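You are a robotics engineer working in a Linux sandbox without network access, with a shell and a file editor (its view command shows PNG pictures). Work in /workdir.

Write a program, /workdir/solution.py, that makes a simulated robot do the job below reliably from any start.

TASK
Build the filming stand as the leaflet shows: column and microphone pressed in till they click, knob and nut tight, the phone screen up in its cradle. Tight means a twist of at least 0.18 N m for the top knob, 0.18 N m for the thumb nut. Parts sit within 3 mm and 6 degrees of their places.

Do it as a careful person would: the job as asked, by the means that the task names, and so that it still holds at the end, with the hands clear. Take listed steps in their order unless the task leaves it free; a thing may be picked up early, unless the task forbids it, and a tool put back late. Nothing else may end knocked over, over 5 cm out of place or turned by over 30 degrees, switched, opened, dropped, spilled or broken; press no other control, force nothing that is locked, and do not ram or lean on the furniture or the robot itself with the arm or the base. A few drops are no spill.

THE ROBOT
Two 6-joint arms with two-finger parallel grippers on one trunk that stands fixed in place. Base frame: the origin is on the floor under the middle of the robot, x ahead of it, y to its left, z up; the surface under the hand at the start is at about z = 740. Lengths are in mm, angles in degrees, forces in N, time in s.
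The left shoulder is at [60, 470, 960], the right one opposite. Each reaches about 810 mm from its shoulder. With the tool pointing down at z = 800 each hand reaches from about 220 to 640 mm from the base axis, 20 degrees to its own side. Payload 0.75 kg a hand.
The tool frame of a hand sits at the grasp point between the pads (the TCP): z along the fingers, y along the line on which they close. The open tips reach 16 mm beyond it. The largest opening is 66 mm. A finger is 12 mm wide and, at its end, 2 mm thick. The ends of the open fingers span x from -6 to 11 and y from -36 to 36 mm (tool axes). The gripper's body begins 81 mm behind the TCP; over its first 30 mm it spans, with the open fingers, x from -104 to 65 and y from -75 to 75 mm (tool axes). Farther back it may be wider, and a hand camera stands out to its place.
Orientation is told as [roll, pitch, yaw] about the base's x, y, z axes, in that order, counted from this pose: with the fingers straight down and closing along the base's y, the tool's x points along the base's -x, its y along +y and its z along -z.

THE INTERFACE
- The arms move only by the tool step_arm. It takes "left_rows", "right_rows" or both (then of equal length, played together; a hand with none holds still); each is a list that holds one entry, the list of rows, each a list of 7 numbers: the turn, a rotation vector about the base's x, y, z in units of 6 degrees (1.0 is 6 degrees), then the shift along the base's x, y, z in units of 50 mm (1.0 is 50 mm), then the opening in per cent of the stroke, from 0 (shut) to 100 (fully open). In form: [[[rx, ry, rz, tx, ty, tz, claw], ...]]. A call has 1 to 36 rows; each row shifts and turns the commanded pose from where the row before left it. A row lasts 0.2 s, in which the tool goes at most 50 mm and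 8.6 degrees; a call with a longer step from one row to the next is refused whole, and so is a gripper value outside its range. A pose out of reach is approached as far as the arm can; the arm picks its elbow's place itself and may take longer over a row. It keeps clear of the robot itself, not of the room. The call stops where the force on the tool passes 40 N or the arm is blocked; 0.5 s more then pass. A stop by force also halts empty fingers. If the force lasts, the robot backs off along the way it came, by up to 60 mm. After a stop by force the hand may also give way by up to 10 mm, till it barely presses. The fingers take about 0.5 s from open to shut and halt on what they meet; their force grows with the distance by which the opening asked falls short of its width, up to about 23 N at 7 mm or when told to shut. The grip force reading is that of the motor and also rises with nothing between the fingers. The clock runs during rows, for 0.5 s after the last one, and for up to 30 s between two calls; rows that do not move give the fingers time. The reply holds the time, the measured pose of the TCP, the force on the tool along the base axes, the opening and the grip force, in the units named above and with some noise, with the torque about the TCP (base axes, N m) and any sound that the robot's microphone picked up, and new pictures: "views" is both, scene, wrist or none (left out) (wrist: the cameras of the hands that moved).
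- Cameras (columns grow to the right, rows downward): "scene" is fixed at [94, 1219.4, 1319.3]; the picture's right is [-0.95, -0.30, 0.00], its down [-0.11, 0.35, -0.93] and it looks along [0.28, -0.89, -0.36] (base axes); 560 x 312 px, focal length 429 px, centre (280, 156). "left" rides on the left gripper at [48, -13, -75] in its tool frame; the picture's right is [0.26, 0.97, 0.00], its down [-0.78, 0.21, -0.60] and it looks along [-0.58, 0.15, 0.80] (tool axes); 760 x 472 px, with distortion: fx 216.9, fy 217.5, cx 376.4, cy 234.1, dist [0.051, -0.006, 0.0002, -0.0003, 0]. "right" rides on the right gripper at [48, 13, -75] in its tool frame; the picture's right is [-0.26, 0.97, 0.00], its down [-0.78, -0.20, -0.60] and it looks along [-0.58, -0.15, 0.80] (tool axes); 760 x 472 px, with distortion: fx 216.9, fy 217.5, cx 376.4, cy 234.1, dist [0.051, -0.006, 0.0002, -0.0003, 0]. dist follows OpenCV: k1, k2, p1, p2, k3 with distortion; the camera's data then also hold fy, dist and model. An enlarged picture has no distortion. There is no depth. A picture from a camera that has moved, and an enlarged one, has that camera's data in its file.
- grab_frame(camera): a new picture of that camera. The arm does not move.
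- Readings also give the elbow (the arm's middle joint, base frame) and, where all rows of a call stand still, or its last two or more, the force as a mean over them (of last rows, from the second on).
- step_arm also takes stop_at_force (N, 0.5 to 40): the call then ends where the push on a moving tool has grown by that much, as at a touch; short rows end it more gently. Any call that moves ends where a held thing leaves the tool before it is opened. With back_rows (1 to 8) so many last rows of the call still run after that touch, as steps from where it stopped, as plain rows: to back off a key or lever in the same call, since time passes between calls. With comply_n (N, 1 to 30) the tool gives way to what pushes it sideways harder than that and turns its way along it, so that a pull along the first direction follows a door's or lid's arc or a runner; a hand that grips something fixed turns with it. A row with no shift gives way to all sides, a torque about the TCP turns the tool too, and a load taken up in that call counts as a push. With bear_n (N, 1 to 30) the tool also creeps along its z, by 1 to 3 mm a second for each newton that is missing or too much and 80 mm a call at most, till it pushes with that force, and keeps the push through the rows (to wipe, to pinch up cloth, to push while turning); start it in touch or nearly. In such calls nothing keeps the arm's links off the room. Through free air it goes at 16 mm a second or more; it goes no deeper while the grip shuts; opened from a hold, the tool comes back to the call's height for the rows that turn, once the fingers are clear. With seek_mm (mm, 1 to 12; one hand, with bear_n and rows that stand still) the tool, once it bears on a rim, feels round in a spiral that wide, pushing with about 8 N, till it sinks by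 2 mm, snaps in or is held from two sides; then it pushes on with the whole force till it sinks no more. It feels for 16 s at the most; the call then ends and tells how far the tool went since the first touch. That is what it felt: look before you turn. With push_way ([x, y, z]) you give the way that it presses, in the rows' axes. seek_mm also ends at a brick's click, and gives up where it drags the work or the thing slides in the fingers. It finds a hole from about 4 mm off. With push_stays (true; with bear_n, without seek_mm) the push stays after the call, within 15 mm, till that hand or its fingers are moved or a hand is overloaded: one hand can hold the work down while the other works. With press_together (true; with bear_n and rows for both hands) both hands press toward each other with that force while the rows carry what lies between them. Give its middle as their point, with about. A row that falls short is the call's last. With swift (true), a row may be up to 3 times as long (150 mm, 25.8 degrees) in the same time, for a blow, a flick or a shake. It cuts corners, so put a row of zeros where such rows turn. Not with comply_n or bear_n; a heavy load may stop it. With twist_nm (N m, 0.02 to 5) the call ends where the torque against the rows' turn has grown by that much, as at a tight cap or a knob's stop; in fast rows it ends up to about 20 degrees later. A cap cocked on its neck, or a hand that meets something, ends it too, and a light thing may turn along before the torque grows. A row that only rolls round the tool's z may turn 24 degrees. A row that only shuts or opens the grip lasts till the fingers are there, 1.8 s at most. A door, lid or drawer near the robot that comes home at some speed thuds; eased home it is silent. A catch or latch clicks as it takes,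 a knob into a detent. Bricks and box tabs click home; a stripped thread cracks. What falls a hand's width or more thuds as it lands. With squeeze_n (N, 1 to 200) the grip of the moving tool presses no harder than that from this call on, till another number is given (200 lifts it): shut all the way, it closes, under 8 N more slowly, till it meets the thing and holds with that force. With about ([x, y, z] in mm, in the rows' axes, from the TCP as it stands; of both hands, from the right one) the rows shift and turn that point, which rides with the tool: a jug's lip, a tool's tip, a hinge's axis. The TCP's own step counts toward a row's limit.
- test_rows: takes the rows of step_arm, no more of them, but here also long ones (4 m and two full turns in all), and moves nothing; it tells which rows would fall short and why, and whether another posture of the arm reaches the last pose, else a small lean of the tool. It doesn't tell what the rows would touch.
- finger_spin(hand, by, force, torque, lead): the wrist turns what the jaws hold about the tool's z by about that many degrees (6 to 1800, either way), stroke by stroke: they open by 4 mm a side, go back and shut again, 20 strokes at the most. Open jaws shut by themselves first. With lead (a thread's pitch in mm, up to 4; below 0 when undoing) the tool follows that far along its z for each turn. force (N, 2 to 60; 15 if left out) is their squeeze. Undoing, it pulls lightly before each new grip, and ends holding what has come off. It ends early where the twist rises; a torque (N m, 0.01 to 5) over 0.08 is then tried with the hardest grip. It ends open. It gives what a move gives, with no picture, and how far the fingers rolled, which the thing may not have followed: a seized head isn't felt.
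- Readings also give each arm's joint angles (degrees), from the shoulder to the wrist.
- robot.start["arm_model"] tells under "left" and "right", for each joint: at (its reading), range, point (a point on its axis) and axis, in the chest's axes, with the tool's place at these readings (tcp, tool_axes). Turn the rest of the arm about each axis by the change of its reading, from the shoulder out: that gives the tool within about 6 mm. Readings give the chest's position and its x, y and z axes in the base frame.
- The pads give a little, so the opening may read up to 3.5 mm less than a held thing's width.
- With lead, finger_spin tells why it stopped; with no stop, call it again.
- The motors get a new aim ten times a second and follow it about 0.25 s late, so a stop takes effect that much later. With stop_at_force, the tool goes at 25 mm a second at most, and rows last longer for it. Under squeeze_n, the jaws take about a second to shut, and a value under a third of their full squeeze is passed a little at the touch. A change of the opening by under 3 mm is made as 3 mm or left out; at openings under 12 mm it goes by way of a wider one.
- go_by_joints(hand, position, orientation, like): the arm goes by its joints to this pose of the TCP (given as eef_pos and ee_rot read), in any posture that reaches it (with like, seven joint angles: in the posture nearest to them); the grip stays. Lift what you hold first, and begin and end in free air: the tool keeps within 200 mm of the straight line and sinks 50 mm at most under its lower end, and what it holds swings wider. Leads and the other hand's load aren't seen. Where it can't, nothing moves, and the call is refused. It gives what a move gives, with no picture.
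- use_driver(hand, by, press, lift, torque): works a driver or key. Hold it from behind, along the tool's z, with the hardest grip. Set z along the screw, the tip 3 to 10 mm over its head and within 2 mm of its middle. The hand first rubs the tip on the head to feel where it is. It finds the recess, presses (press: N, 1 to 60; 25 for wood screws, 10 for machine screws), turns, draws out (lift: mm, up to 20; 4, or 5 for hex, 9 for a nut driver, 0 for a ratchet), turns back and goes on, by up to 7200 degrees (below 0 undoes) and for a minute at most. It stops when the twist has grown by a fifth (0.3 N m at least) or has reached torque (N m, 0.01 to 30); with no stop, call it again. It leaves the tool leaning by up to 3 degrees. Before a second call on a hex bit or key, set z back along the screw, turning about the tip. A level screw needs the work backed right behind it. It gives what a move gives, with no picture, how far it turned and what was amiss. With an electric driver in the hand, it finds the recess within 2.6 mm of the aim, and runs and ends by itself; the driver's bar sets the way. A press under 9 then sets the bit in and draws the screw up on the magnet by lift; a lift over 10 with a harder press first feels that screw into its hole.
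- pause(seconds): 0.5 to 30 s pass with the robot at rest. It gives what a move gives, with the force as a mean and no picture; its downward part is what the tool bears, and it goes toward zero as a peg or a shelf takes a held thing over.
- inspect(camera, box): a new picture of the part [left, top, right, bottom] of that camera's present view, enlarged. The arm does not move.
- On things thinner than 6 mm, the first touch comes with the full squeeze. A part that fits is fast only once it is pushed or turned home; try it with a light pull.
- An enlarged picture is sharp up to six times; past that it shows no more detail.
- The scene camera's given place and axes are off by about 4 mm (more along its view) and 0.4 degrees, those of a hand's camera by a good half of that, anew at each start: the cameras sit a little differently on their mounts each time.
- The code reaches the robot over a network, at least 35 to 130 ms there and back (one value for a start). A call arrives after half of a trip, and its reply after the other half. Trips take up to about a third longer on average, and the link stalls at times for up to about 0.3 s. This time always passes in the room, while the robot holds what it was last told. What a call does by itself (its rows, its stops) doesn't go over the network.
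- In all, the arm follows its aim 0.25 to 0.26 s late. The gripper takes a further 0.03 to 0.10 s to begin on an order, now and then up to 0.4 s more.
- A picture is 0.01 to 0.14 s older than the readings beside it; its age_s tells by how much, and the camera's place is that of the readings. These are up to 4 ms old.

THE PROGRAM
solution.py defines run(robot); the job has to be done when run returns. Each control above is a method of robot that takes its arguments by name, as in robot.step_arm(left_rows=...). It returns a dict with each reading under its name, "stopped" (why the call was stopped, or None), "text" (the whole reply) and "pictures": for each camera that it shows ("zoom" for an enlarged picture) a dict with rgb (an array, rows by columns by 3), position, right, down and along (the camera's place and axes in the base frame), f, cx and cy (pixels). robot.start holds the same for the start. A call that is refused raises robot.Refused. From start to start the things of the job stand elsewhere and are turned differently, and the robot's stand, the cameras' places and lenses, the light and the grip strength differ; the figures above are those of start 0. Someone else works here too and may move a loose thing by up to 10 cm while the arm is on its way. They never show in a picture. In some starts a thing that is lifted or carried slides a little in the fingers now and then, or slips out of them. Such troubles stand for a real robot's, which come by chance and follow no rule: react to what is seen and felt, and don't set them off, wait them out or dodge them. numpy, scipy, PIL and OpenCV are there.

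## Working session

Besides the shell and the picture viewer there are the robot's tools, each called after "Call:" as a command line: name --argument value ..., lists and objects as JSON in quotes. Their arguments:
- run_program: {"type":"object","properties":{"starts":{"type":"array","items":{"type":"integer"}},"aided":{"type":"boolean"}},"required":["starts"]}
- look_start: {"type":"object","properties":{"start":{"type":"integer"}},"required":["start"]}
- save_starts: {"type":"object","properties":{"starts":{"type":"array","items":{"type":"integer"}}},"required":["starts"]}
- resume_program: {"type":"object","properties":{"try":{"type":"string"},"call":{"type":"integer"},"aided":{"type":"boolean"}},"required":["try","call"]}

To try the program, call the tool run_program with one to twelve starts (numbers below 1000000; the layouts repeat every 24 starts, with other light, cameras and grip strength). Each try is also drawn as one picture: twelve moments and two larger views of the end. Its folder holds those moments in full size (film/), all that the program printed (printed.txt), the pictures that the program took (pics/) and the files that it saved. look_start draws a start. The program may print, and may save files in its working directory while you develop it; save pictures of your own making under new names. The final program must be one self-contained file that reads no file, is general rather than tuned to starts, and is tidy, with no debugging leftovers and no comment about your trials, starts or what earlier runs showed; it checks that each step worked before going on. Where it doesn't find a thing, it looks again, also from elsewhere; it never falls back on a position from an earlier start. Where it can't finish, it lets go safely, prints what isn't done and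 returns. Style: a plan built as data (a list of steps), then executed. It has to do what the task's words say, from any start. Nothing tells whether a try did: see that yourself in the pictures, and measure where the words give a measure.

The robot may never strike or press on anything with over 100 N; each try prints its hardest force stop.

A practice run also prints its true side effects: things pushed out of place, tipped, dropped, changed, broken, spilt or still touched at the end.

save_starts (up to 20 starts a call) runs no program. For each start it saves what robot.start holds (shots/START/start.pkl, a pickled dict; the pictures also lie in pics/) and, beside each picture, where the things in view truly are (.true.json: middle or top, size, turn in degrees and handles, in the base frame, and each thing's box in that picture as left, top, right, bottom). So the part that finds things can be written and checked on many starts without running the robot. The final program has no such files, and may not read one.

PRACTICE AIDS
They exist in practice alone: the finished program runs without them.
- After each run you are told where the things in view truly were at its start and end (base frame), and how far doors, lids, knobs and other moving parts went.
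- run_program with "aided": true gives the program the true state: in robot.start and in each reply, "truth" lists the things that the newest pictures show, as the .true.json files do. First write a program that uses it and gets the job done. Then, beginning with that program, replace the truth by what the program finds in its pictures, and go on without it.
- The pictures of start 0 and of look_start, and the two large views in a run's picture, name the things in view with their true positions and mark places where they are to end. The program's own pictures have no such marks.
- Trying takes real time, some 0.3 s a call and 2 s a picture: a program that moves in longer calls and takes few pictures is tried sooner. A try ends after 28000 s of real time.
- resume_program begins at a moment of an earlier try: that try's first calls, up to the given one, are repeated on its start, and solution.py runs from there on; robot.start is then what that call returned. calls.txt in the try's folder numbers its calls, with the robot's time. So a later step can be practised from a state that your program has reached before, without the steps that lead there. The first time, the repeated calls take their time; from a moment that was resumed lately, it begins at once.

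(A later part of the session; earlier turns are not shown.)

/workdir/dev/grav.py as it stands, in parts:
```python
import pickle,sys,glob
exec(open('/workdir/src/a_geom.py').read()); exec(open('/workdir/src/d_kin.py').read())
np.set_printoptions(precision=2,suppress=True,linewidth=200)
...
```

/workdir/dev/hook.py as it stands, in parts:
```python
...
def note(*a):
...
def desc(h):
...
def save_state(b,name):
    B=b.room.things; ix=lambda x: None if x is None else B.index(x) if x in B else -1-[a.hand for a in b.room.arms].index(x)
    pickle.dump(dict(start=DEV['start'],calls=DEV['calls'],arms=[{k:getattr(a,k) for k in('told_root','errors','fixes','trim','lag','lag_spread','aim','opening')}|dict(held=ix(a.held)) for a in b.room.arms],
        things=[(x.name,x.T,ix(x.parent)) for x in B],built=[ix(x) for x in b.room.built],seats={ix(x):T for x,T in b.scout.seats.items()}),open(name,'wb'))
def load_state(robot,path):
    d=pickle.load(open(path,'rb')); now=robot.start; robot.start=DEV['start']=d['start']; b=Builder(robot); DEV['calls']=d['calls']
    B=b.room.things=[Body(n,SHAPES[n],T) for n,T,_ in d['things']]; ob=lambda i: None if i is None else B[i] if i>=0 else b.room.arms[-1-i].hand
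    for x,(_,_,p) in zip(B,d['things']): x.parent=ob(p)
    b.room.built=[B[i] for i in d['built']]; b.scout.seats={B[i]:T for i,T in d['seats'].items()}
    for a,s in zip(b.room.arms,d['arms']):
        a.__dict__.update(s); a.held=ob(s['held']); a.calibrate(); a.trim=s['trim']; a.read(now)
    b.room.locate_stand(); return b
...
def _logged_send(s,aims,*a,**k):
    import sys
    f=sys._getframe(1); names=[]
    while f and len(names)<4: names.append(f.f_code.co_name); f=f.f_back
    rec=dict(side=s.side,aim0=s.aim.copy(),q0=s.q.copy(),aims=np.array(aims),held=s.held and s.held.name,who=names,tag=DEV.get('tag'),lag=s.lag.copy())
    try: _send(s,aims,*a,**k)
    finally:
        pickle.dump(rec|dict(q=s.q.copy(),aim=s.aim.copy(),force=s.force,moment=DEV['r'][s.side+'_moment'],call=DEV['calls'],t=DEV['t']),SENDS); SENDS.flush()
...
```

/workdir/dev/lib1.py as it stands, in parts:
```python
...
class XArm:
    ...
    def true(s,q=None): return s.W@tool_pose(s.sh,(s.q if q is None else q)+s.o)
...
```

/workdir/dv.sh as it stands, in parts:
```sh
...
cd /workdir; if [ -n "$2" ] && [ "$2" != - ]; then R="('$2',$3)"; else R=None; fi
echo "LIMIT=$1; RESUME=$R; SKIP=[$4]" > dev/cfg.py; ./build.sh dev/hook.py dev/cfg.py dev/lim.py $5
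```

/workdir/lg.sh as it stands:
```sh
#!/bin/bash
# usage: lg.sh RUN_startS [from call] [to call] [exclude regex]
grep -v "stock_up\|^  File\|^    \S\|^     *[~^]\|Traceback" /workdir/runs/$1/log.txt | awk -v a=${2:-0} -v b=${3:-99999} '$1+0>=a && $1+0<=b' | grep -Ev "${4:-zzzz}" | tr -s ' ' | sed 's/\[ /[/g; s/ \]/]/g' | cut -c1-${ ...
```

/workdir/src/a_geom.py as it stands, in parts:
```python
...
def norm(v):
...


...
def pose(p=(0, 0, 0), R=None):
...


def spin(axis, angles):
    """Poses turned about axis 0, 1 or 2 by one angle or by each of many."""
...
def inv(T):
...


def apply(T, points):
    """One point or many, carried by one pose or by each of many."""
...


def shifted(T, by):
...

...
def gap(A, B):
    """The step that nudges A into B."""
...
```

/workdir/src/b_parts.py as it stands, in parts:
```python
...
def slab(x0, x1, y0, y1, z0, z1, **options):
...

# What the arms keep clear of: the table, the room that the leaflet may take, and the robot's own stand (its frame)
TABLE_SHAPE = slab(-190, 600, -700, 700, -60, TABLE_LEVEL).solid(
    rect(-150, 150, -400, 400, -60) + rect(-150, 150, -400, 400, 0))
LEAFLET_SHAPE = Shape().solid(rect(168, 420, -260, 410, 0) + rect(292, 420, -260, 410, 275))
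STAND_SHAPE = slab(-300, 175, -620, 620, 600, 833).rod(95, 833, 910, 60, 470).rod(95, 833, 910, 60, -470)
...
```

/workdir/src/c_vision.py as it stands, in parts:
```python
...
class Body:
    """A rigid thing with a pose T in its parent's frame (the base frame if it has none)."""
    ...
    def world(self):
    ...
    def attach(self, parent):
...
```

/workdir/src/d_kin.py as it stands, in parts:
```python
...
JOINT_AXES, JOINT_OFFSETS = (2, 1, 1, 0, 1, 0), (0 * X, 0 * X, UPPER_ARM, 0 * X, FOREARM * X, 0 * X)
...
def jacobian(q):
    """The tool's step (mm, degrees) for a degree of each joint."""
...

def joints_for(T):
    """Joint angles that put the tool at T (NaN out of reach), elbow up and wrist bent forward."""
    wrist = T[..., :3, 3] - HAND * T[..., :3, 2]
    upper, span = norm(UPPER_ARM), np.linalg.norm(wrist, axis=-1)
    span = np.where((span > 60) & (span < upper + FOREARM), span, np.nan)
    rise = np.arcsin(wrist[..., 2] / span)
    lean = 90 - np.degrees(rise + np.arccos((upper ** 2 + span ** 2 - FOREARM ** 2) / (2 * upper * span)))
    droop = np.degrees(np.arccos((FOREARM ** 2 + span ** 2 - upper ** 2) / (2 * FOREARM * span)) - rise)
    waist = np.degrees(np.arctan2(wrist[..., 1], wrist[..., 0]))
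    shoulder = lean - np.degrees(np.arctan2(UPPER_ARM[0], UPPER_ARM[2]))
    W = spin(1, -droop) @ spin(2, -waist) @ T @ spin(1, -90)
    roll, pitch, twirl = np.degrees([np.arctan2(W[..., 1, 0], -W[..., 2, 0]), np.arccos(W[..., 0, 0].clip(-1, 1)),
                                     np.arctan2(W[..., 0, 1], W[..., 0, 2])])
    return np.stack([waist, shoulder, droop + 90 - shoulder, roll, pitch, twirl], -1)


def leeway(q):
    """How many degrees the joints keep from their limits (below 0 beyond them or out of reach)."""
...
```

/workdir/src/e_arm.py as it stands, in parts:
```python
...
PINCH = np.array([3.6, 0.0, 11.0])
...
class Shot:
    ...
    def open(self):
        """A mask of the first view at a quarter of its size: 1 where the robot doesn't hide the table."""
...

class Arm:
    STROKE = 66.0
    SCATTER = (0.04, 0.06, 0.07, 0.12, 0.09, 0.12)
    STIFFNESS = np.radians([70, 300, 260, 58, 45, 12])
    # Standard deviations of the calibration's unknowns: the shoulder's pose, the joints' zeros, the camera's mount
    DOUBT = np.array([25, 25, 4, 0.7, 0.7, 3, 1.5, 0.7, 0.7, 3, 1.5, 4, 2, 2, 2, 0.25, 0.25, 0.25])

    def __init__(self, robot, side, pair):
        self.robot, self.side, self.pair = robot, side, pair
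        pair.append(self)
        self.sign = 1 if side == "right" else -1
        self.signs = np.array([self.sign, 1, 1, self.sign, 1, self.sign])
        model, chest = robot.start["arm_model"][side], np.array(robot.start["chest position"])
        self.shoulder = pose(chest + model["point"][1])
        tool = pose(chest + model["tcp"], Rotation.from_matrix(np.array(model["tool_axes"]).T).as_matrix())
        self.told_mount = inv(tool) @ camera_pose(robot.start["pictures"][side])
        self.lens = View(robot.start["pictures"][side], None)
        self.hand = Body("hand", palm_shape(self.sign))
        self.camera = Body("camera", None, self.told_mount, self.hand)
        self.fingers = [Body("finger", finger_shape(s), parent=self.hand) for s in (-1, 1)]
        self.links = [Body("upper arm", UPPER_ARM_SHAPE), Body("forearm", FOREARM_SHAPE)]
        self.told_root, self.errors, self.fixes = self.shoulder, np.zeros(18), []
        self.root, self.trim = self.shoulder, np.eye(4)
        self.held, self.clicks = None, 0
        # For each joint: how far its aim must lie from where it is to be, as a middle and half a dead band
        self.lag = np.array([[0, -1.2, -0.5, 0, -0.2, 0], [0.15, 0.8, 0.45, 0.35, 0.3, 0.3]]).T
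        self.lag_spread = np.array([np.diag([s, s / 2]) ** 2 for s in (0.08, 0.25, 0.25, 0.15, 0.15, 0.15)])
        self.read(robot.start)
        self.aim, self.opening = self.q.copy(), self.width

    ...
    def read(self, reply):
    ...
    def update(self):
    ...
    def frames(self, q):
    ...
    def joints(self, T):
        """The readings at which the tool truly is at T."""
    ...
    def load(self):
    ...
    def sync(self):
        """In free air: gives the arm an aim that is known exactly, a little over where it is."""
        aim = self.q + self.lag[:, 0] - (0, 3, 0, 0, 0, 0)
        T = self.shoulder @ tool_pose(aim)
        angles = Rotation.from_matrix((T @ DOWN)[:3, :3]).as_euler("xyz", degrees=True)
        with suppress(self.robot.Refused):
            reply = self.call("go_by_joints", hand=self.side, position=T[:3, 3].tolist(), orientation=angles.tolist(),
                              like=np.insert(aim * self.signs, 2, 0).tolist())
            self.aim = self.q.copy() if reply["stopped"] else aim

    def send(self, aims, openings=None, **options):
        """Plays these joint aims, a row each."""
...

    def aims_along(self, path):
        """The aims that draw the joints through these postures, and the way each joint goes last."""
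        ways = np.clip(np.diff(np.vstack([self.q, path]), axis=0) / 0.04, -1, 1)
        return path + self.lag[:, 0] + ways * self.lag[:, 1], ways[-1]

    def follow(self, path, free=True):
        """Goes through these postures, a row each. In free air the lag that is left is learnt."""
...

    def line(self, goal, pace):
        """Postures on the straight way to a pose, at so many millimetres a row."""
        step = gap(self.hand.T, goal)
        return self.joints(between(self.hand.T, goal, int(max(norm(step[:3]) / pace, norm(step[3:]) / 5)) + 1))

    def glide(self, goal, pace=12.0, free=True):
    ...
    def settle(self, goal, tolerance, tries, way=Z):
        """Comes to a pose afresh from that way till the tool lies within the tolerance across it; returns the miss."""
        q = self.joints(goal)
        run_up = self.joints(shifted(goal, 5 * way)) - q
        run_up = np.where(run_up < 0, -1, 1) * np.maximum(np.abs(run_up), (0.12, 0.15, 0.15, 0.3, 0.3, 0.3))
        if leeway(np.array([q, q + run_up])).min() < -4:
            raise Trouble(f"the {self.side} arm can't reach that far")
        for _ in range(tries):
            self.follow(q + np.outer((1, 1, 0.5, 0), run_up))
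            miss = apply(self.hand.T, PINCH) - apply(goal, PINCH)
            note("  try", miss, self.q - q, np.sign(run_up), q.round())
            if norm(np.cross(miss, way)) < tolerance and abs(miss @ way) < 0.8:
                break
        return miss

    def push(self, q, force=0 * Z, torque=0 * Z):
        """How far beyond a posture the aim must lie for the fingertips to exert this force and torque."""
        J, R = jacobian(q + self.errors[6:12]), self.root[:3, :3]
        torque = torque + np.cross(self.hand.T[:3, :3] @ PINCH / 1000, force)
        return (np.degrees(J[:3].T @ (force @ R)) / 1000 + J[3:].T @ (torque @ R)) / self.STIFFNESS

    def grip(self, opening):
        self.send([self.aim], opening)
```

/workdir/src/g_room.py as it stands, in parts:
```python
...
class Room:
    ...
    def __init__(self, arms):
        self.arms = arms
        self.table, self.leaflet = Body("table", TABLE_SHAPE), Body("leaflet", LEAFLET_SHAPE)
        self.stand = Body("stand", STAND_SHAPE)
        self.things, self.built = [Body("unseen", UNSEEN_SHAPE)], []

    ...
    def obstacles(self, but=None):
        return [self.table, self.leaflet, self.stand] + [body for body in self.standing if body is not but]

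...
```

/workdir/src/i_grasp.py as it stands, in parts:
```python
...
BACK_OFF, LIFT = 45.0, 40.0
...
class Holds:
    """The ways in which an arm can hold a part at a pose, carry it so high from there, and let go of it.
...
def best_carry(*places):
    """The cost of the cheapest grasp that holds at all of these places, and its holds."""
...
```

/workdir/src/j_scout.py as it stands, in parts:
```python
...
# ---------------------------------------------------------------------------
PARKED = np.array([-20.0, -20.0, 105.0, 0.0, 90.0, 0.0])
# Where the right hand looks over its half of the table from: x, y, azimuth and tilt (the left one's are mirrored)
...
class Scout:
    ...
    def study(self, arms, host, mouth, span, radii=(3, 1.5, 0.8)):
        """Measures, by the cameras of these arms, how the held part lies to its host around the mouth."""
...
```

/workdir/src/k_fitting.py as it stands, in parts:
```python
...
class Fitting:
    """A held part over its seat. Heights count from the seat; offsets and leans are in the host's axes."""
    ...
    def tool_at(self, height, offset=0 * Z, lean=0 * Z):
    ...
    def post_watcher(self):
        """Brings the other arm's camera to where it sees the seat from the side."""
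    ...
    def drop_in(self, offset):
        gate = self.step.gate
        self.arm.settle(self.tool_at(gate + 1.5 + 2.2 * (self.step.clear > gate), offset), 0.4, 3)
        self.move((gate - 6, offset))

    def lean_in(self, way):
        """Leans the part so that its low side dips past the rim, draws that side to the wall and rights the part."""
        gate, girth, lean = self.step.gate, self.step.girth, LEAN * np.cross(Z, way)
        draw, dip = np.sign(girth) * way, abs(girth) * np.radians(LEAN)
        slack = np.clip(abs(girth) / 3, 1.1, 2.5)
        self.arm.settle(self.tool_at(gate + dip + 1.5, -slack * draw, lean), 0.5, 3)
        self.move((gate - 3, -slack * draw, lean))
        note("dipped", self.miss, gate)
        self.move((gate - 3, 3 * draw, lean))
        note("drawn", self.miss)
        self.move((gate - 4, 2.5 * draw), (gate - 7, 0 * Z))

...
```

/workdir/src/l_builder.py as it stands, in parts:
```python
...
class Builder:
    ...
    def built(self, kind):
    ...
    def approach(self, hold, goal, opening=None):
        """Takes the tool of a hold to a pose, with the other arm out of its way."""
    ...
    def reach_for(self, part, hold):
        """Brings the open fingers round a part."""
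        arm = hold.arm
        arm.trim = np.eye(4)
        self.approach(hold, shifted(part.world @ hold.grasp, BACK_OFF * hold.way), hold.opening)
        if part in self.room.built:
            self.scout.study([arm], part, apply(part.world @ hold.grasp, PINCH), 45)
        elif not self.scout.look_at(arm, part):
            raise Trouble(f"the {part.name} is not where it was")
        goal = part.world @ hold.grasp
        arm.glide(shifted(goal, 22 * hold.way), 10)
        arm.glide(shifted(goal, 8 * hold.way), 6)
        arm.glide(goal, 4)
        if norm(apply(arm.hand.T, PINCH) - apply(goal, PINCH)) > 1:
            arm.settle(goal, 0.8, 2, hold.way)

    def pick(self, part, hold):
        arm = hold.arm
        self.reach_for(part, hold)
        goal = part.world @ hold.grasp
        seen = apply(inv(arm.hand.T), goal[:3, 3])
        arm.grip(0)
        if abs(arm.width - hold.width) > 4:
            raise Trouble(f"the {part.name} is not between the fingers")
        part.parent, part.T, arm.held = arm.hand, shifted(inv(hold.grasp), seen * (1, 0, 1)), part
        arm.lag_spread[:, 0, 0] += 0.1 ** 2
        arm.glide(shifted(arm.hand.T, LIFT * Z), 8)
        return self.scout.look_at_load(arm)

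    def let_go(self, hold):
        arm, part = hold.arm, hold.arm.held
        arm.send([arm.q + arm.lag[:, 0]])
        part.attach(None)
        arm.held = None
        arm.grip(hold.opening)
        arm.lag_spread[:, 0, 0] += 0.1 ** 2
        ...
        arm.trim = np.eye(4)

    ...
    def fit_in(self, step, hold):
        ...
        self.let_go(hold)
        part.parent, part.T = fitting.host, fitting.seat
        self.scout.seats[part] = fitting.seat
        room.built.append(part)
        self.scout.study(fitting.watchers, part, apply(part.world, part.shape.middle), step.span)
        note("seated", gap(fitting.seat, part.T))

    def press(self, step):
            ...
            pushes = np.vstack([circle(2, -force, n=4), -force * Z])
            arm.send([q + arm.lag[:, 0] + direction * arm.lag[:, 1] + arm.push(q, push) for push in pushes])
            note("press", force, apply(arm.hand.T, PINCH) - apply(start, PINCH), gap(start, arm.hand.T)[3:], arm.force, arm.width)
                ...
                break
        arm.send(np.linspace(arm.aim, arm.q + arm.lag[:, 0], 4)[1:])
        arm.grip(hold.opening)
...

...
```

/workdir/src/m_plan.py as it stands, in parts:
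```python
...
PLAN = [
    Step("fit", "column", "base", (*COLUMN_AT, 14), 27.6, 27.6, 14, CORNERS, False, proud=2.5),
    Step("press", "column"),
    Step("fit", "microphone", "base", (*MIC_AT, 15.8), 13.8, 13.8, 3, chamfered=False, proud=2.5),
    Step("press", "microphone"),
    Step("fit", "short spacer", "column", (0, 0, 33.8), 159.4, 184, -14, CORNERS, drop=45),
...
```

```bash
cd /workdir && python3 - <<'E'
import re
def sub(path,a,b,n=1):
    s=open(path).read(); assert a in s,(path,a); open(path,'w').write(s.replace(a,b) if n==0 else s.replace(a,b,n))
open('dev/ed.py','w').write('''def sub(path,a,b,n=1):
    path='/workdir/src/'+path if '/' not in path else path
    s=open(path).read(); assert a in s,(path,a); open(path,'w').write(s.replace(a,b) if n==0 else s.replace(a,b,n))
def cut(path,a,b,new):
    path='/workdir/src/'+path if '/' not in path else path
    s=open(path).read(); i=s.index(a); j=s.index(b,i+1) if b else len(s); open(path,'w').write(s[:i]+new+s[j:])
''')
exec(open('dev/ed.py').read())
sub('b_parts.py','''# What the arms keep clear of: the table, the room that the leaflet may take, and the robot's own stand (its frame)
''','''# What the arms keep clear of: the table, the wall at its right end, the room that the leaflet may take,
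# and the robot's own stand (in its frame)
''')
sub('b_parts.py','''LEAFLET_SHAPE =''','''WALL_SHAPE = slab(-700, 600, -800, -695, -60, 900)
LEAFLET_SHAPE =''')
sub('g_room.py','''        self.stand = Body("stand", STAND_SHAPE)
''','''        self.wall, self.stand = Body("wall", WALL_SHAPE), Body("stand", STAND_SHAPE)
''')
sub('g_room.py','''return [self.table, self.leaflet, self.stand] +''','''return [self.table, self.wall, self.leaflet, self.stand] +''')
sub('j_scout.py','np.array([-20.0, -20.0','np.array([-8.0, -20.0')
sub('l_builder.py','''        part.parent, part.T = fitting.host, fitting.seat
        self.scout.seats[part] = fitting.seat
''','''        part.parent, part.T = fitting.host, pose(step.seat)
        self.scout.seats[part] = part.T
''')
sub('l_builder.py','gap(fitting.seat, part.T)','gap(pose(step.seat), part.T)')
sub('d_kin.py','''def joints_for(T):''','''def weighing(q):
    """The torque (N m) on each joint from a newton that hangs at the elbow, at the wrist and at the tool."""
    chain = frames(q)
    return np.stack([np.stack([(np.cross(Z, chain[k][..., :3, 3] - T[..., :3, 3]) * T[..., :3, axis]).sum(-1) * (j < k)
                               for k in (2, 4, 6)], -1) for j, (T, axis) in enumerate(zip(chain, JOINT_AXES))], -2) / 1000


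def joints_for(T):''')
cut('e_arm.py','class Arm:','    def __init__(self, robot, side','''class Lag:
    """How far the aims of soft joints must lie from where they are to be. It is learnt as the arm moves.

    Its terms: three weights that make the arm sag, then each joint's dead band, then what is left over."""
    STIFFNESS = np.radians([70, 300, 260, 58, 45, 12])

    def __init__(self):
        self.terms = np.array([16, 6, 2.1, 0.14, 0.72, 0.45, 0.2, 0.2, 0.1, 0, -0.1, 0.5, 0, -0.1, 0])
        self.doubt = np.diag([3, 1, 0.3, 0.05, 0.15, 0.12, 0.1, 0.1, 0.1, 0.1, 0.3, 0.5, 0.2, 0.2, 0.2]) ** 2

    def slopes(self, q, ways):
        sag = -weighing(q) / self.STIFFNESS[:, None]
        each = np.eye(6) + 0 * sag[..., :1]
        return np.concatenate([sag, each * np.asarray(ways)[..., None], each], -1)

    def aim(self, q, ways=0):
        """The aims for these postures, reached with the joints going these ways (-1 to 1)."""
        return q + self.slopes(q, ways) @ self.terms

    def learn(self, aim, q, ways, gone):
        """Takes in where an aim has brought the arm in free air, so many degrees from where it was."""
        back, slopes = np.linalg.inv(jacobian(q)), self.slopes(q, ways)
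        wander = np.outer(back[:, :3], 0.25).reshape(6, 3)
        self.doubt[9:, 9:] += (wander @ wander.T + np.eye(6) * 0.05 ** 2) * min(0.05 + gone / 12, 3)
        slack = 0.07 + (1 - np.abs(ways)) * (self.terms[3:9] + 0.2)
        noise = back @ np.diag([0.7] * 3 + [0.1] * 3) ** 2 @ back.T + np.diag(slack ** 2)
        surprise, spread = aim - self.aim(q, ways), slopes @ self.doubt @ slopes.T + noise
        spread *= max(1, surprise @ np.linalg.solve(spread, surprise) / 30)
        gain = self.doubt @ slopes.T @ np.linalg.inv(spread)
        self.terms = self.terms + gain @ surprise
        self.terms[3:9] = self.terms[3:9].clip(0.03)
        self.doubt -= gain @ slopes @ self.doubt

    def reload(self):
        """The hand has taken up or let go of something."""
        self.doubt[2, 2] += 0.5 ** 2


class Arm:
    STROKE = 66.0
    # Standard deviations of the calibration's unknowns: the shoulder's pose, the joints' zeros, the camera's mount
    DOUBT = np.array([25, 25, 4, 0.7, 0.7, 3, 1.5, 0.7, 0.7, 3, 1.5, 4, 2, 2, 2, 0.25, 0.25, 0.25])

''')
sub('e_arm.py','wander = np.outer(back[:, :3], 0.25).reshape(6, 3)','wander = 0.25 * back[:, :3]')
cut('e_arm.py','        self.held, self.clicks = None, 0','        self.read(robot.start)','''        self.held, self.clicks, self.lag = None, 0, Lag()
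''')
sub('e_arm.py','aim = self.q + self.lag[:, 0] - (0, 3, 0, 0, 0, 0)','aim = self.lag.aim(self.q) - (0, 3, 0, 0, 0, 0)')
cut('e_arm.py','    def aims_along','    def line(','''    def follow(self, path, free=True, **options):
        """Goes through these postures, a row each. In free air the lag is learnt."""
        start = self.q
        ways = np.clip(np.diff(np.vstack([start, path]), axis=0) / 0.04, -1, 1)
        aims = self.lag.aim(path, ways)
        self.send(np.vstack([aims, aims[-1]]), **options)
        if free:
            self.lag.learn(self.aim, self.q, ways[-1], norm((self.q - start) * (1, 1, 1, 0.5, 0.5, 0.2)))

''')
cut('e_arm.py','        run_up = self.joints(shifted(goal, 5','        if leeway(np.array','''        run_up, least = self.joints(shifted(goal, 6 * way)) - q, np.array([0.15, 0.35, 0.4, 0.35, 0.35, 0.3])
        outward = np.where(way @ self.root[:3, :3] @ jacobian(q)[:3] < 0, -1, 1)
        run_up = np.where(np.abs(run_up) < least, outward * least, run_up)
''')
sub('e_arm.py','abs(miss @ way) < 0.8','abs(miss @ way) < 1.6')
sub('e_arm.py','/ self.STIFFNESS\n\n    def grip','/ Lag.STIFFNESS\n\n    def grip')
sub('l_builder.py','arm.lag_spread[:, 0, 0] += 0.1 ** 2','arm.lag.reload()',0)
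sub('l_builder.py','arm.send([arm.q + arm.lag[:, 0]])','arm.send([arm.lag.aim(arm.q)])')
sub('l_builder.py','[q + arm.lag[:, 0] + direction * arm.lag[:, 1] + arm.push(q, push)','[arm.lag.aim(q, direction) + arm.push(q, push)')
sub('l_builder.py','arm.q + arm.lag[:, 0], 4)','arm.lag.aim(arm.q), 4)')
sub('l_builder.py','''> 1:
            arm.settle(goal, 0.8, 2, hold.way)''','''> 1.4:
            arm.settle(goal, 1.2, 3, hold.way)''')
sub('k_fitting.py','offset), 0.4, 3)','offset), 0.8, 3)')
sub('k_fitting.py','lean), 0.5, 3)','lean), 0.9, 3)')
sub('dev/hook.py',"'trim','lag','lag_spread','aim','opening')}|dict(held=ix(a.held))","'trim','aim','opening')}|dict(held=ix(a.held),lagstate=(a.lag.terms,a.lag.doubt))")
sub('dev/hook.py',"a.__dict__.update(s); a.held","a.__dict__.update({k:v for k,v in s.items() if k!='lag'}); a.lag.terms,a.lag.doubt=s.get('lagstate',(a.lag.terms,a.lag.doubt)); a.held")
sub('dev/hook.py',"lag=s.lag.copy()","lag=s.lag.terms.copy()")
E
cat > dev/x8.py <<'E'
def truth(tag,arm,names=('top knob','stand base','thumb nut')):
    r=arm.robot.grab_frame(camera=arm.side); T=r.get('truth') or []
    T=T['things'] if isinstance(T,dict) else T
    note('  TRUTH',tag,[(t['name'][:9],t['centre'],t['yaw'],t['tilt']) for t in T if t['name'] in names])
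def stroke(arm,axis,start,angle,sink,pace=4,free=False,**o):
    n=int(abs(angle)/pace)+1; a=np.linspace(0,1,n+1)[1:]
    tools=shifted(axis@spin(2,a*angle)@inv(axis)@start,-np.outer(a*0+sink,Z))
    arm.follow(arm.joints(tools),free=free,**o); return tools[-1]
def test(b,step):
    room=b.room; seat=b.built(step.host).world@pose(step.seat); part=[x for x in room.things if x.name==step.part][0]
    for twist in (120,100,80,60):
        opts=[best_carry(Holds(room,a,part,part.world,LIFT),Holds(room,a,part,shifted(seat,Z*step.gate),20,0,twist)) for a in room.arms]
        note(twist,[(round(o[0],1) if o[1] else None,o[1] and [desc(h) for h in o[1]]) for o in opts])
        c,holds=min(opts,key=lambda o:o[0])
        if c<110: break
    first,hold=holds; arm=hold.arm; b.pick(part,first)
    f=Fitting(b.scout,step,b.built(step.host),hold); b.approach(hold,f.tool_at(step.clear+20)); f.post_watcher(); f.study((5,3,1.5,.8))
    arm.glide(f.tool_at(step.clear+6),5); f.study(); truth('over',arm.other)
    f.drop_in(0*Z); note('dropped',f.miss,arm.force); f.study(); note('seen',f.miss); truth('on',arm.other)
    axis=f.host.world@f.seat; start=f.tool_at(f.height); part.attach(None); arm.held=None
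    for k in range(8):
        T=start
        for i in range(4):
            T=stroke(arm,axis,T,-twist/4,0); note('  turn',apply(arm.hand.T,PINCH)-apply(T,PINCH),gap(T,arm.hand.T)[3:],arm.force,DEV['r'][arm.side+'_moment'],arm.width)
        truth('turned',arm.other); arm.grip(hold.opening); truth('open',arm.other)
        stroke(arm,axis,T,twist,0,5,True); note('  back',apply(arm.hand.T,PINCH)-apply(start,PINCH)); arm.grip(0)
        start=shifted(start,-.4*Z)
def _run(robot):
    DEV['start']=dict(robot.start); b=load_state(robot,'/workdir/runs/%s/state_%d.pkl'%RESUME)
    for x in b.room.built[1:]:
        x.T=b.scout.seats[x]=pose([s for s in PLAN if s.part==x.name][0].seat) if x.name!='microphone' else x.T
    test(b,PLAN[9])
E
./dv.sh 10 026_start0 9 "" dev/x8.py; grep STATE runs/026_start0/log.txt | tail -2; grep -c . runs/026_start0/calls.txt
```

```text
2183 solution.py
 373   632 STATE 8
 400   680 STATE 9
400
```

Call:
resume_program --try "026_start0" --call 400 --aided true

```text
start 0: the program ran to its end; ended at 829 s after 94 calls; force stops 0; side effects: rig knob is still touched; picture: runs/028_start0/film.png
truly, at the start (base frame, mm): short spacer middle [423.0, 122.0, 773.0], turned -163.0 degrees; long spacer middle [383.0, 22.0, 783.0], turned -8.0 degrees; lamp yoke middle [625.0, 328.0, 754.0], turned 90.0 degrees; spot lamp middle [634.0, -249.0, 769.0], turned -109.0 degrees; spot lamp middle [630.0, -358.0, 769.0], turned -91.0 degrees; camera boom middle [503.0, 255.0, 774.0], turned 0.0 degrees; thick washer middle [544.0, -369.0, 750.0], turned 93.0 degrees; counterweight middle [503.0, -154.0, 752.0], turned 10.0 degrees; counterweight middle [551.0, -256.0, 752.0], turned -65.0 degrees; phone cradle middle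 [381.0, 343.0, 753.0], turned 91.0 degrees; phone middle [425.0, -195.0, 762.0], turned -90.0 degrees; square column middle [567.0, -157.0, 759.0], turned -122.0 degrees; top knob middle [488.0, -359.0, 758.0], turned -180.0 degrees; thumb nut middle [395.0, -282.0, 754.0], turned 101.0 degrees; microphone middle [498.0, -300.0, 756.0], turned -12.0 degrees; stand base middle [500.0, 5.0, 767.0], turned -90.0 degrees
truly, at the end (base frame, mm): short spacer middle [567.0, -35.0, 822.0], turned -108.0 degrees; long spacer middle [567.0, -35.0, 903.0], turned -18.0 degrees; lamp yoke middle [540.0, -26.0, 858.0], turned -109.0 degrees; camera boom middle [547.0, -28.0, 968.0], turned -108.0 degrees; thick washer middle [566.0, -35.0, 962.0], turned 1.0 degrees; counterweight middle [502.0, -155.0, 752.0], turned 10.0 degrees; counterweight middle [550.0, -257.0, 752.0], turned -65.0 degrees; phone cradle middle [380.0, 342.0, 753.0], turned 91.0 degrees; phone middle [424.0, -196.0, 762.0], turned -90.0 degrees; square column middle [567.0, -35.0, 869.0], turned 162.0 degrees; top knob middle [567.0, -35.0, 984.0], turned 145.0 degrees; thumb nut middle [394.0, -283.0, 754.0], turned 100.0 degrees; microphone middle [550.0, -94.0, 799.0], turned -121.0 degrees; stand base middle [514.0, -19.0, 767.0], turned -106.0 degrees; blue parts board middle [514.0, 4.0, 759.0], turned -90.0 degrees; stand leaflet middle [789.0, 110.0, 873.0], turned -91.0 degrees
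```

```bash
cd /workdir && W=220 ./lg.sh 028_start0 | head -90
```

```text
 400 0 120 [(None, None), (None, None)]
 400 0 100 [(None, None), (None, None)]
 400 0 80 [(np.float64(35.2), ['r60u az102 c23', 'r60u az-1 c5']), (None, None)]
 402 688 fit001 look_at knob 0.88/174 | knob[0.5 2.7 0.3 1.2 -0.4 0.2]
 406 694 grip 0 30.40
 408 696 fit002 look_at_load knob 0.77/105 | knob[-1.1 -0.1 0.3 0. -1.2 -0.1]
 411 701 fit003 study knob 0.61/141 column 0.71/70 long s 0.72/55 boom 0.58/581 washer 0.91/252 | base[0.2 0.7 0. -0. -0. -0.4] hand[-1.1 0.2 -1.9 -0.3 -0.2 0.4] hand[0.9 -0.9 0.5 0.2 0.6 -0.3] knob[1.5 0.3 -1.9 -0.5 1.3
 414 704 fit004 study knob 0.62/139 column 0.67/49 long s 0.80/86 boom 0.60/589 washer 0.92/234 | base[0.8 0.4 0. 0. -0. -0.3] hand[-0.6 -0.9 -0.9 -0.1 1.3 0.5] hand[-0.2 0.5 -0.8 0.1 -0.6 -0.5] knob[0.5 0.3 -0.9 0.4 -0.
 415 704 TRUTH over [('top knob', [554.0, 5.0, 993.0], 155.0, 2), ('thumb nut', [395.0, -282.0, 754.0], 100.0, 0), ('stand bas', [501.0, 5.0, 767.0], -90.0, 0)]
 416 706 try [-1.09 1.76 0.5] [0.25 -0.18 0.39 0.33 -0.59 -0.24] [-1. -1. -1. -1. 1. 1.] [35. 42. 56. 53. 44. -78.]
 417 708 try [-0.95 1.27 0.51] [0.19 -0.16 0.29 0.18 -0.41 -0.15] [-1. -1. -1. -1. 1. 1.] [35. 42. 56. 53. 44. -78.]
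 418 709 try [0.3 0.59 -1.5] [0.06 0.29 -0.38 -0.44 0.12 0.39] [-1. -1. -1. -1. 1. 1.] [35. 42. 56. 53. 44. -78.]
 419 711 dropped [-0.18 0.19 8.28 0.04 0.2 -0.23] [2.1 0.9 1.2]
 421 711 fit005 study knob 0.64/137 column 0.49/18 long s 0.83/81 boom 0.78/732 washer 0.88/214 | hand[0.1 -1.2 -0.2 0. 0.5 0.] hand[-0.1 1.4 0.4 -0.1 0.2 0.] knob[-0.3 -0.2 0.5 -0.1 -0.2 0.1] long s[-0. -0.1 -0.3 -0.1 0
 421 711 seen [0.11 0.19 8.68 0.18 0.81 -0.69]
 422 711 TRUTH on [('top knob', [555.0, 6.0, 987.0], 155.0, 2), ('thumb nut', [395.0, -282.0, 754.0], 100.0, 0), ('stand bas', [501.0, 5.0, 767.0], -90.0, 0)]
 423 713 turn [0.99 0.32 -2.6] [0.46 1.13 -0.44] [7.7 5. -3.2] [0.22, 0.23, 0.1] 30.40
 424 715 turn [1.82 -0.77 -2.4] [1.12 0.72 -0.94] [3.4 1.1 -2.8] [0.37, 0.1, 0.13] 30.20
 425 717 turn [2.06 -0.72 -2.47] [0.9 0.02 -0.47] [3.5 0.8 -3.5] [0.18, 0.02, 0.16] 30.20
 426 719 turn [3.6 -2.4 -2.44] [0.36 0.03 -0.36] [3.1 -2.8 -4.2] [0.04, -0.15, 0.14] 30.20
 427 719 TRUTH turned [('top knob', [557.0, 1.0, 985.0], 73.0, 0), ('thumb nut', [395.0, -282.0, 754.0], 100.0, 0), ('stand bas', [503.0, 3.0, 767.0], -92.0, 0)]
 428 720 grip 51.40 51.20
 429 720 TRUTH open [('top knob', [558.0, 1.0, 985.0], 73.0, 0), ('thumb nut', [395.0, -282.0, 754.0], 100.0, 0), ('stand bas', [503.0, 2.0, 767.0], -92.0, 0)]
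 430 725 back [0.28 -0.01 1.42]
 431 726 grip 0 30.00
 432 728 turn [5.54 -2.84 2.32] [0.43 -0.4 -0.5] [9.3 6.2 -0.6] [-0.02, 0.09, 0.1] 30.00
 433 730 turn [6.13 -3.19 2.23] [1.33 0.19 -0.98] [3.1 0. 0.7] [0.27, 0.02, 0.07] 29.80
 434 732 turn [7.03 -5.49 2.28] [0.83 -0.42 -0.77] [5.8 1.2 0.] [0.15, -0.03, 0.14] 29.80
 435 734 turn [8. -5.92 1.83] [0.25 -0.46 -0.28] [4.7 -1.9 -0.7] [-0.05, -0.16, 0.14] 29.80
 436 734 TRUTH turned [('top knob', [558.0, -2.0, 984.0], -7.0, 0), ('thumb nut', [395.0, -282.0, 754.0], 100.0, 0), ('stand bas', [504.0, 1.0, 767.0], -93.0, 0)]
 437 735 grip 51.40 51.80
 438 735 TRUTH open [('top knob', [559.0, -2.0, 984.0], -7.0, 0), ('thumb nut', [395.0, -282.0, 754.0], 100.0, 0), ('stand bas', [504.0, 1.0, 767.0], -93.0, 0)]
 439 740 back [0.71 -1.08 -0.18]
 440 741 grip 0 30.70
 441 743 turn [6.86 -4.38 0.79] [-0.04 -0.41 -0.51] [11.2 6.6 -0.9] [0.0, 0.0, 0.12] 30.70
 442 745 turn [8.05 -4.77 0.49] [0.78 0.36 -1.1] [3.1 -1.6 0.2] [0.25, 0.06, 0.12] 30.50
 443 747 turn [8.88 -6.12 0.88] [0.64 -0.55 -1.29] [4.9 0.2 -1.9] [0.15, -0.06, 0.14] 30.70
 444 749 turn [11. -10.76 0.77] [0.08 -0.57 -1.08] [5.3 -3.3 -2.] [-0.05, -0.15, 0.18] 30.70
 445 749 TRUTH turned [('top knob', [560.0, -7.0, 984.0], -93.0, 0), ('thumb nut', [395.0, -282.0, 754.0], 100.0, 0), ('stand bas', [506.0, -2.0, 767.0], -95.0, 0)]
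 446 750 grip 51.40 51.70
 447 750 TRUTH open [('top knob', [560.0, -7.0, 984.0], -90.0, 0), ('thumb nut', [395.0, -282.0, 754.0], 100.0, 0), ('stand bas', [506.0, -2.0, 767.0], -95.0, 0)]
 448 754 back [0.56 -0.24 -0.12]
 449 756 grip 0 29.10
 450 758 turn [10.68 -7.34 1.1] [0.07 -0.72 -0.91] [14.5 9.6 -0.9] [0.0, -0.05, 0.11] 29.10
 451 760 turn [13.99 -11.23 1.27] [1.1 0.14 -2.02] [5.6 -0.4 0.3] [0.34, 0.02, 0.12] 28.80
 452 762 turn [15.14 -13.12 1.11] [0.57 -0.34 -2.04] [5.6 -0.9 -0.9] [0.2, -0.04, 0.14] 29.00
 453 764 turn [16.09 -15.3 1.1] [0.12 -0.56 -1.77] [5. -2.4 -1.3] [-0.05, -0.19, 0.1] 29.00
 454 764 TRUTH turned [('top knob', [561.0, -12.0, 984.0], -176.0, 0), ('thumb nut', [395.0, -282.0, 754.0], 100.0, 0), ('stand bas', [507.0, -5.0, 767.0], -97.0, 0)]
 455 765 grip 51.40 51.40
 456 765 TRUTH open [('top knob', [562.0, -11.0, 984.0], 177.0, 0), ('thumb nut', [395.0, -282.0, 754.0], 100.0, 0), ('stand bas', [507.0, -5.0, 767.0], -97.0, 0)]
 457 769 back [0.07 -0.46 -0.21]
 458 770 grip 0 28.60
 459 772 turn [12.9 -9.84 1.16] [0.17 -0.67 -1.53] [13.9 9.9 -0.7] [0.04, -0.04, 0.14] 28.60
 460 774 turn [15.7 -12.3 0.6] [1.12 0.1 -2.39] [4.9 -0.5 -0.4] [0.3, 0.1, 0.13] 28.60
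 461 776 turn [17.21 -15.03 0.54] [0.79 -0.54 -2.26] [5.3 -2.6 -1.] [0.15, -0.22, 0.15] 28.60
 462 778 turn [17.75 -17.89 0.7] [0.14 -0.65 -1.82] [8.1 -0.7 -1.3] [-0.03, -0.05, 0.01] 28.60
 463 778 TRUTH turned [('top knob', [561.0, -14.0, 984.0], 110.0, 0), ('thumb nut', [394.0, -283.0, 754.0], 100.0, 0), ('stand bas', [507.0, -6.0, 767.0], -98.0, 0)]
 464 780 grip 51.40 51.90
 465 780 TRUTH open [('top knob', [562.0, -13.0, 983.0], 103.0, 0), ('thumb nut', [394.0, -283.0, 754.0], 100.0, 0), ('stand bas', [507.0, -6.0, 767.0], -98.0, 0)]
 466 784 back [0.19 -0.38 0.04]
 467 785 grip 0 27.70
 468 787 turn [15.3 -11.4 0.86] [0.18 -0.67 -1.8] [14.5 8.9 -0.3] [-0.02, 0.02, 0.08] 27.70
 469 789 turn [19.13 -15.33 1.33] [0.59 -0.27 -2.35] [6.1 -0.8 -0.1] [0.16, 0.01, 0.16] 27.70
 470 791 turn [21.63 -20.38 1.13] [0.12 -0.59 -2.1] [2.9 -5.2 -0.1] [0.11, -0.09, 0.18] 27.70
 471 793 turn [22.45 -23.83 1.07] [-0.55 -0.71 -2.49] [0.8 -9. 0.5] [-0.12, -0.05, 0.13] 27.70
 472 793 TRUTH turned [('top knob', [563.0, -19.0, 983.0], 49.0, 0), ('thumb nut', [394.0, -283.0, 754.0], 100.0, 0), ('stand bas', [509.0, -10.0, 767.0], -100.0, 0)]
 473 794 grip 51.40 53.10
 474 794 TRUTH open [('top knob', [564.0, -19.0, 983.0], 37.0, 0), ('thumb nut', [394.0, -283.0, 754.0], 100.0, 0), ('stand bas', [509.0, -10.0, 767.0], -100.0, 0)]
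 475 798 back [1.38 -0.67 0.95]
 476 800 grip 0 25.90
 477 802 turn [20.96 -17.42 2.45] [0.29 -1.24 -1.99] [15.4 6.8 -0.9] [0.02, 0.07, 0.18] 25.80
 478 804 turn [25.38 -23.12 3.24] [0.71 -0.67 -3.14] [7.7 -1.9 -0.2] [0.15, 0.01, 0.18] 25.80
 479 806 turn [27.42 -27.96 3.97] [-0.04 -0.84 -3.11] [7.4 -3.4 -0.4] [0.05, -0.1, 0.15] 25.80
 480 808 turn [30.49 -33.87 2.59] [-0.62 -0.81 -3.52] [2.5 -10.6 -1.5] [-0.14, -0.19, 0.17] 25.80
 481 808 TRUTH turned [('top knob', [565.0, -29.0, 983.0], 37.0, 0), ('thumb nut', [394.0, -283.0, 754.0], 100.0, 0), ('stand bas', [512.0, -16.0, 767.0], -104.0, 0)]
 482 809 grip 51.40 53.30
 483 809 TRUTH open [('top knob', [566.0, -29.0, 983.0], 18.0, 0), ('thumb nut', [394.0, -283.0, 754.0], 100.0, 0), ('stand bas', [512.0, -16.0, 767.0], -104.0, 0)]
 484 813 back [3.18 -3.07 0.86]
 485 814 grip 0 0.00
 486 816 turn [-4.73 5.04 0.26] [0.19 0.2 0.64] [5.4 3.3 -0.2] [-0.03, 0.04, 0.08] 0.00
 487 818 turn [-3.95 5.02 -0.46] [0.38 0.02 0.28] [-2.3 -3.3 0.] [0.09, -0.03, 0.09] 0.00
 488 820 turn [-3.38 2.63 0.59] [0.48 -0.27 -0.12] [-3.7 -4.9 1.] [0.06, 0.04, 0.08] 0.00
 489 822 turn [-4.67 4.18 0.16] [0.54 -0.5 0.03] [-2.7 -4.1 -0.1] [-0.02, -0.05, 0.08] 0.00
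 490 822 TRUTH turned [('top knob', [567.0, -35.0, 984.0], 149.0, 0), ('thumb nut', [394.0, -283.0, 754.0], 100.0, 0), ('stand bas', [514.0, -19.0, 767.0], -106.0, 0)]
 491 823 grip 51.40 51.20
 492 823 TRUTH open [('top knob', [567.0, -35.0, 984.0], 149.0, 0), ('thumb nut', [394.0, -283.0, 754.0], 100.0, 0), ('stand bas', [514.0, -19.0, 767.0], -106.0, 0)]
 493 828 back [-5.42 6. 1.33]
 494 829 grip 0 0.00
 494 829 real 1248.47
```

```bash
cd /workdir && ls dev/*.pkl | tr '\n' ' '; cat dev/cal1.py dev/s1.py dev/common.py | cut -c1-260
```

```text
dev/ba1.pkl dev/ba2.pkl dev/cache_0.pkl dev/cache_1.pkl dev/cache_13.pkl dev/cache_4.pkl dev/cache_5.pkl dev/cache_7.pkl dev/cache_8.pkl dev/cache_9.pkl dev/found_0.pkl dev/found_1.pkl dev/found_13.pkl dev/found_4.pkl dev/found_5.pkl dev/found_7.pkl dev/found_8.pkl dev/found_9.pkl exec(open('/workdir/dev/c2.py').read())
def load(s,verbose=True,n=None):
    d=run_dir(s,n); R=pickle.load(open(d+'/rec.pkl','rb')); rob=FakeRobot(pickle.load(open(d+'/start.pkl','rb')))
    arms=[]; Arm(rob,'right',arms); Arm(rob,'left',arms); mat=mat_in(rob.start['pictures']['scene'])
    if verbose: print('mat',gap(true_mat(s),mat))
    for a in arms: a.told_root=inv(mat)@a.shoulder; a.calibrate()
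    shots=[]
    for f,z in zip(R[:20:2],R[1:20:2]):
        a=[a for a in arms if a.side==f['side']][0]; a.q,a.width=f['q'],f['width']; a.other.q,a.other.width=f['oq'],f['owidth']; a.update(); a.other.update()
        shots.append(Shot(a,[view_of(f,None),view_of(z,None)]))
    for a in arms:
        t=time.time(); mine=[x for x in shots if x.arm is a]; calibrate_on_mat(a,mine)
        if verbose: print(s,a.side,np.array([x.share for x in mine]),'res',np.abs([gap(a.camera_at(q,a.errors),T) for q,T,_ in a.fixes]).max(0),'root',gap(inv(true_mat(s))@a.shoulder,a.root),round(time.time()-t,1))
    return arms,shots
if __name__=='__main__':
    for s in map(int,sys.argv[1:]): arms,shots=load(s)
SURVEY=[(-120,-260,0,12),(-20,-400,75,15),(30,-300,140,0),(-40,-140,-70,5),(-150,-150,35,25)]
def run(robot):
    arms=[]; Arm(robot,'right',arms); Arm(robot,'left',arms); room=Room(arms)
    mat=mat_in_scene(robot.start['pictures']['scene'])
    pickle.dump(robot.start,open('start.pkl','wb'))
    for a in arms: a.told_root=inv(mat)@a.shoulder; a.calibrate(); a.sync()
    room.locate_stand()
    for a in arms:
        for x,y,az,tilt in SURVEY:
            T=shifted(aimed(az*a.sign,tilt),(x,y*a.sign,280))
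            inward=unit((a.root[:3,3]-T[:3,3])*(1,1,0))
            qs=a.joints(shifted(T,np.outer(np.arange(0,300,10),inward)))
            qs[:,4]=np.minimum(qs[:,4],104); qs[:,5]=qs[:,5].clip(-160,160)
            i=cheapest(strain(qs)+np.arange(30),lambda i:0 if clearance(a.movers(qs[i],66),room.obstacles(a),30)[0]>15 else np.inf)
            if i is None: print('skip'); continue
            t=time.time()
            try: room.travel(a,qs[i])
            except Trouble as e: print(e); continue
            t1=time.time()
            record(a,a.picture(),'full')
            p=robot.inspect(camera=a.side,box=[170,0,590,260]); record(a,View(p['pictures']['zoom'],a.camera),'zoom')
        room.travel(a,np.array([0,-15,100,0,90,0.]))
    dump()
import sys,pickle,json,time
for f in ('src/a_geom.py','dev/pshapes.py','src/c_vision.py','src/d_kin.py','dev/lib0.py'): exec(open('/workdir/'+f).read())
from PIL import Image
def campose(p): 
    R=np.array([p['right'],p['down'],p['along']]).T; u,_,v=np.linalg.svd(R); return pose(p['position'],u@v)
def overlay(view,bodies,hiders,S=1,gamma=.7):
    im=cv2.resize((255*(view.rgb/255.)**gamma).astype(np.uint8),None,fx=S,fy=S,interpolation=cv2.INTER_CUBIC)
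    for t in traces_of([view],bodies,hiders,1):
        uv=t.misses()[1]
        for q,m in zip(uv,t.matched()): cv2.circle(im,(int(((q[0]+.5)*S-.5)*16),int(((q[1]+.5)*S-.5)*16)),14,(0,255,0) if m else (255,0,0),-1,cv2.LINE_AA,4)
    return im[::-1,::-1]
def tile(ims,cols,out='/workdir/dev/sheet.png',scale=1):
    h,w=max(i.shape[0] for i in ims),max(i.shape[1] for i in ims)
    W=np.zeros((h*((len(ims)+cols-1)//cols),w*cols,3),np.uint8)
    for i,im in enumerate(ims): W[(i//cols)*h:(i//cols)*h+im.shape[0],(i%cols)*w:(i%cols)*w+im.shape[1]]=im
    if scale!=1: W=cv2.resize(W,None,fx=scale,fy=scale,interpolation=cv2.INTER_AREA)
    Image.fromarray(W).save(out)
NAMES={'stand base':'base','square column':'column','microphone':'mic','short spacer':'short','long spacer':'long','lamp yoke':'yoke','camera boom':'boom','thick washer':'washer','counterweight':'weight','top knob':'knob','thumb nut':'nut','spot lamp':'lamp','
CENTRE=dict(base=(0,0,21),column=(0,0,109),mic=(0,0,37),short=(0,0,27.5),long=(0,0,37.5),yoke=(-28,0,8),boom=(-20,0,28),washer=(0,0,4.5),weight=(0,0,6),knob=(0,0,12),nut=(0,0,8),lamp=(0,0,23),cradle=(0,0,7.5),phone=(0,0,4.5))
def truth_things(s):
    seen={}
    for c in ('scene','left','right'):
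        for t in json.load(open(f'/workdir/shots/{s}/pics/000_{c}.true.json'))['things']: seen[(t['name'],tuple(t['centre']))]=t
    return list(seen.values())
np.set_printoptions(precision=2,suppress=True,linewidth=200)
```

```bash
cd /workdir && cat dev/c2.py | cut -c1-240 | head -20; python3 - <<'E'
import pickle,numpy as np,json
np.set_printoptions(precision=0,suppress=True,linewidth=200)
for s in (0,1,4,5,7,8,9,13):
    F=pickle.load(open(f'/workdir/dev/found_{s}.pkl','rb'))
    seen={}
    for c in ('scene','left','right'):
        for t in json.load(open(f'/workdir/shots/{s}/pics/000_{c}.true.json'))['things']: seen[(t['name'],tuple(t['centre']))]=t
    for a,b in (('column','square column'),('microphone','microphone')):
        T=[T for n,T in F if n==a][0]; t=[t for t in seen.values() if t['name']==b]
        print(s,a,'axis az',np.degrees(np.arctan2(T[1,2],T[0,2])).round(),[(x['yaw'],x['tilt']) for x in t],len(seen))
E
```

```text
import sys,pickle,json,time,glob,os
for f in sorted(glob.glob('/workdir/src/*.py')): exec(compile(open(f).read(),f,'exec'))
from PIL import Image
def overlay(view,bodies,hiders,S=1,gamma=.7,flip=True):
    im=cv2.resize((255*(view.rgb/255.)**gamma).astype(np.uint8),None,fx=S,fy=S,interpolation=cv2.INTER_CUBIC)
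    for t in traces_of([view],bodies,hiders,1):
        uv=t.misses()[1]
        for q,m in zip(uv,t.matched()): cv2.circle(im,(int(((q[0]+.5)*S-.5)*16),int(((q[1]+.5)*S-.5)*16)),14,(0,255,0) if m else (255,0,0),-1,cv2.LINE_AA,4)
    return np.ascontiguousarray(im[::-1,::-1]) if flip else im
def tile(ims,cols,out='/workdir/dev/sheet.png',scale=1):
    h,w=max(i.shape[0] for i in ims),max(i.shape[1] for i in ims)
    W=np.zeros((h*((len(ims)+cols-1)//cols),w*cols,3),np.uint8)
    for i,im in enumerate(ims): W[(i//cols)*h:(i//cols)*h+im.shape[0],(i%cols)*w:(i%cols)*w+im.shape[1]]=im
    if scale!=1: W=cv2.resize(W,None,fx=scale,fy=scale,interpolation=cv2.INTER_AREA)
    Image.fromarray(W).save(out)
NAMES={'stand base':'base','square column':'column','microphone':'microphone','short spacer':'short spacer','long spacer':'long spacer','lamp yoke':'yoke','camera boom':'boom','thick washer':'washer','counterweight':'weight','top knob':'kno
CENTRE={'base':(0,0,21),'column':(0,0,109),'microphone':(0,0,37),'short spacer':(0,0,27.5),'long spacer':(0,0,37.5),'yoke':(-29,0,8),'boom':(-20,0,28),'washer':(0,0,4.5),'weight':(0,0,6),'knob':(0,0,12),'nut':(0,0,8),'lamp':(0,0,23),'cradle
def truth_things(s):
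    seen={}
    for c in ('scene','left','right'):
0 column axis az -122.0 [(-122.0, 92)] 16
0 microphone axis az 168.0 [(-12.0, 83)] 16
1 column axis az 59.0 [(-121.0, 90)] 16
1 microphone axis az 160.0 [(57.0, 93)] 16
4 column axis az 144.0 [(-36.0, 88)] 16
4 microphone axis az 94.0 [(18.0, 83)] 16
5 column axis az 61.0 [(17.0, 94)] 16
5 microphone axis az 156.0 [(-76.0, 83)] 16
7 column axis az 97.0 [(-90.0, 0)] 16
7 microphone axis az -35.0 [(145.0, 83)] 16
8 column axis az 98.0 [(98.0, 92)] 16
8 microphone axis az -145.0 [(-51.0, 92)] 16
9 column axis az 69.0 [(5.0, 94)] 16
9 microphone axis az -153.0 [(-24.0, 83)] 16
13 column axis az 134.0 [(-54.0, 90)] 16
13 microphone axis az -169.0 [(11.0, 83)] 16
```

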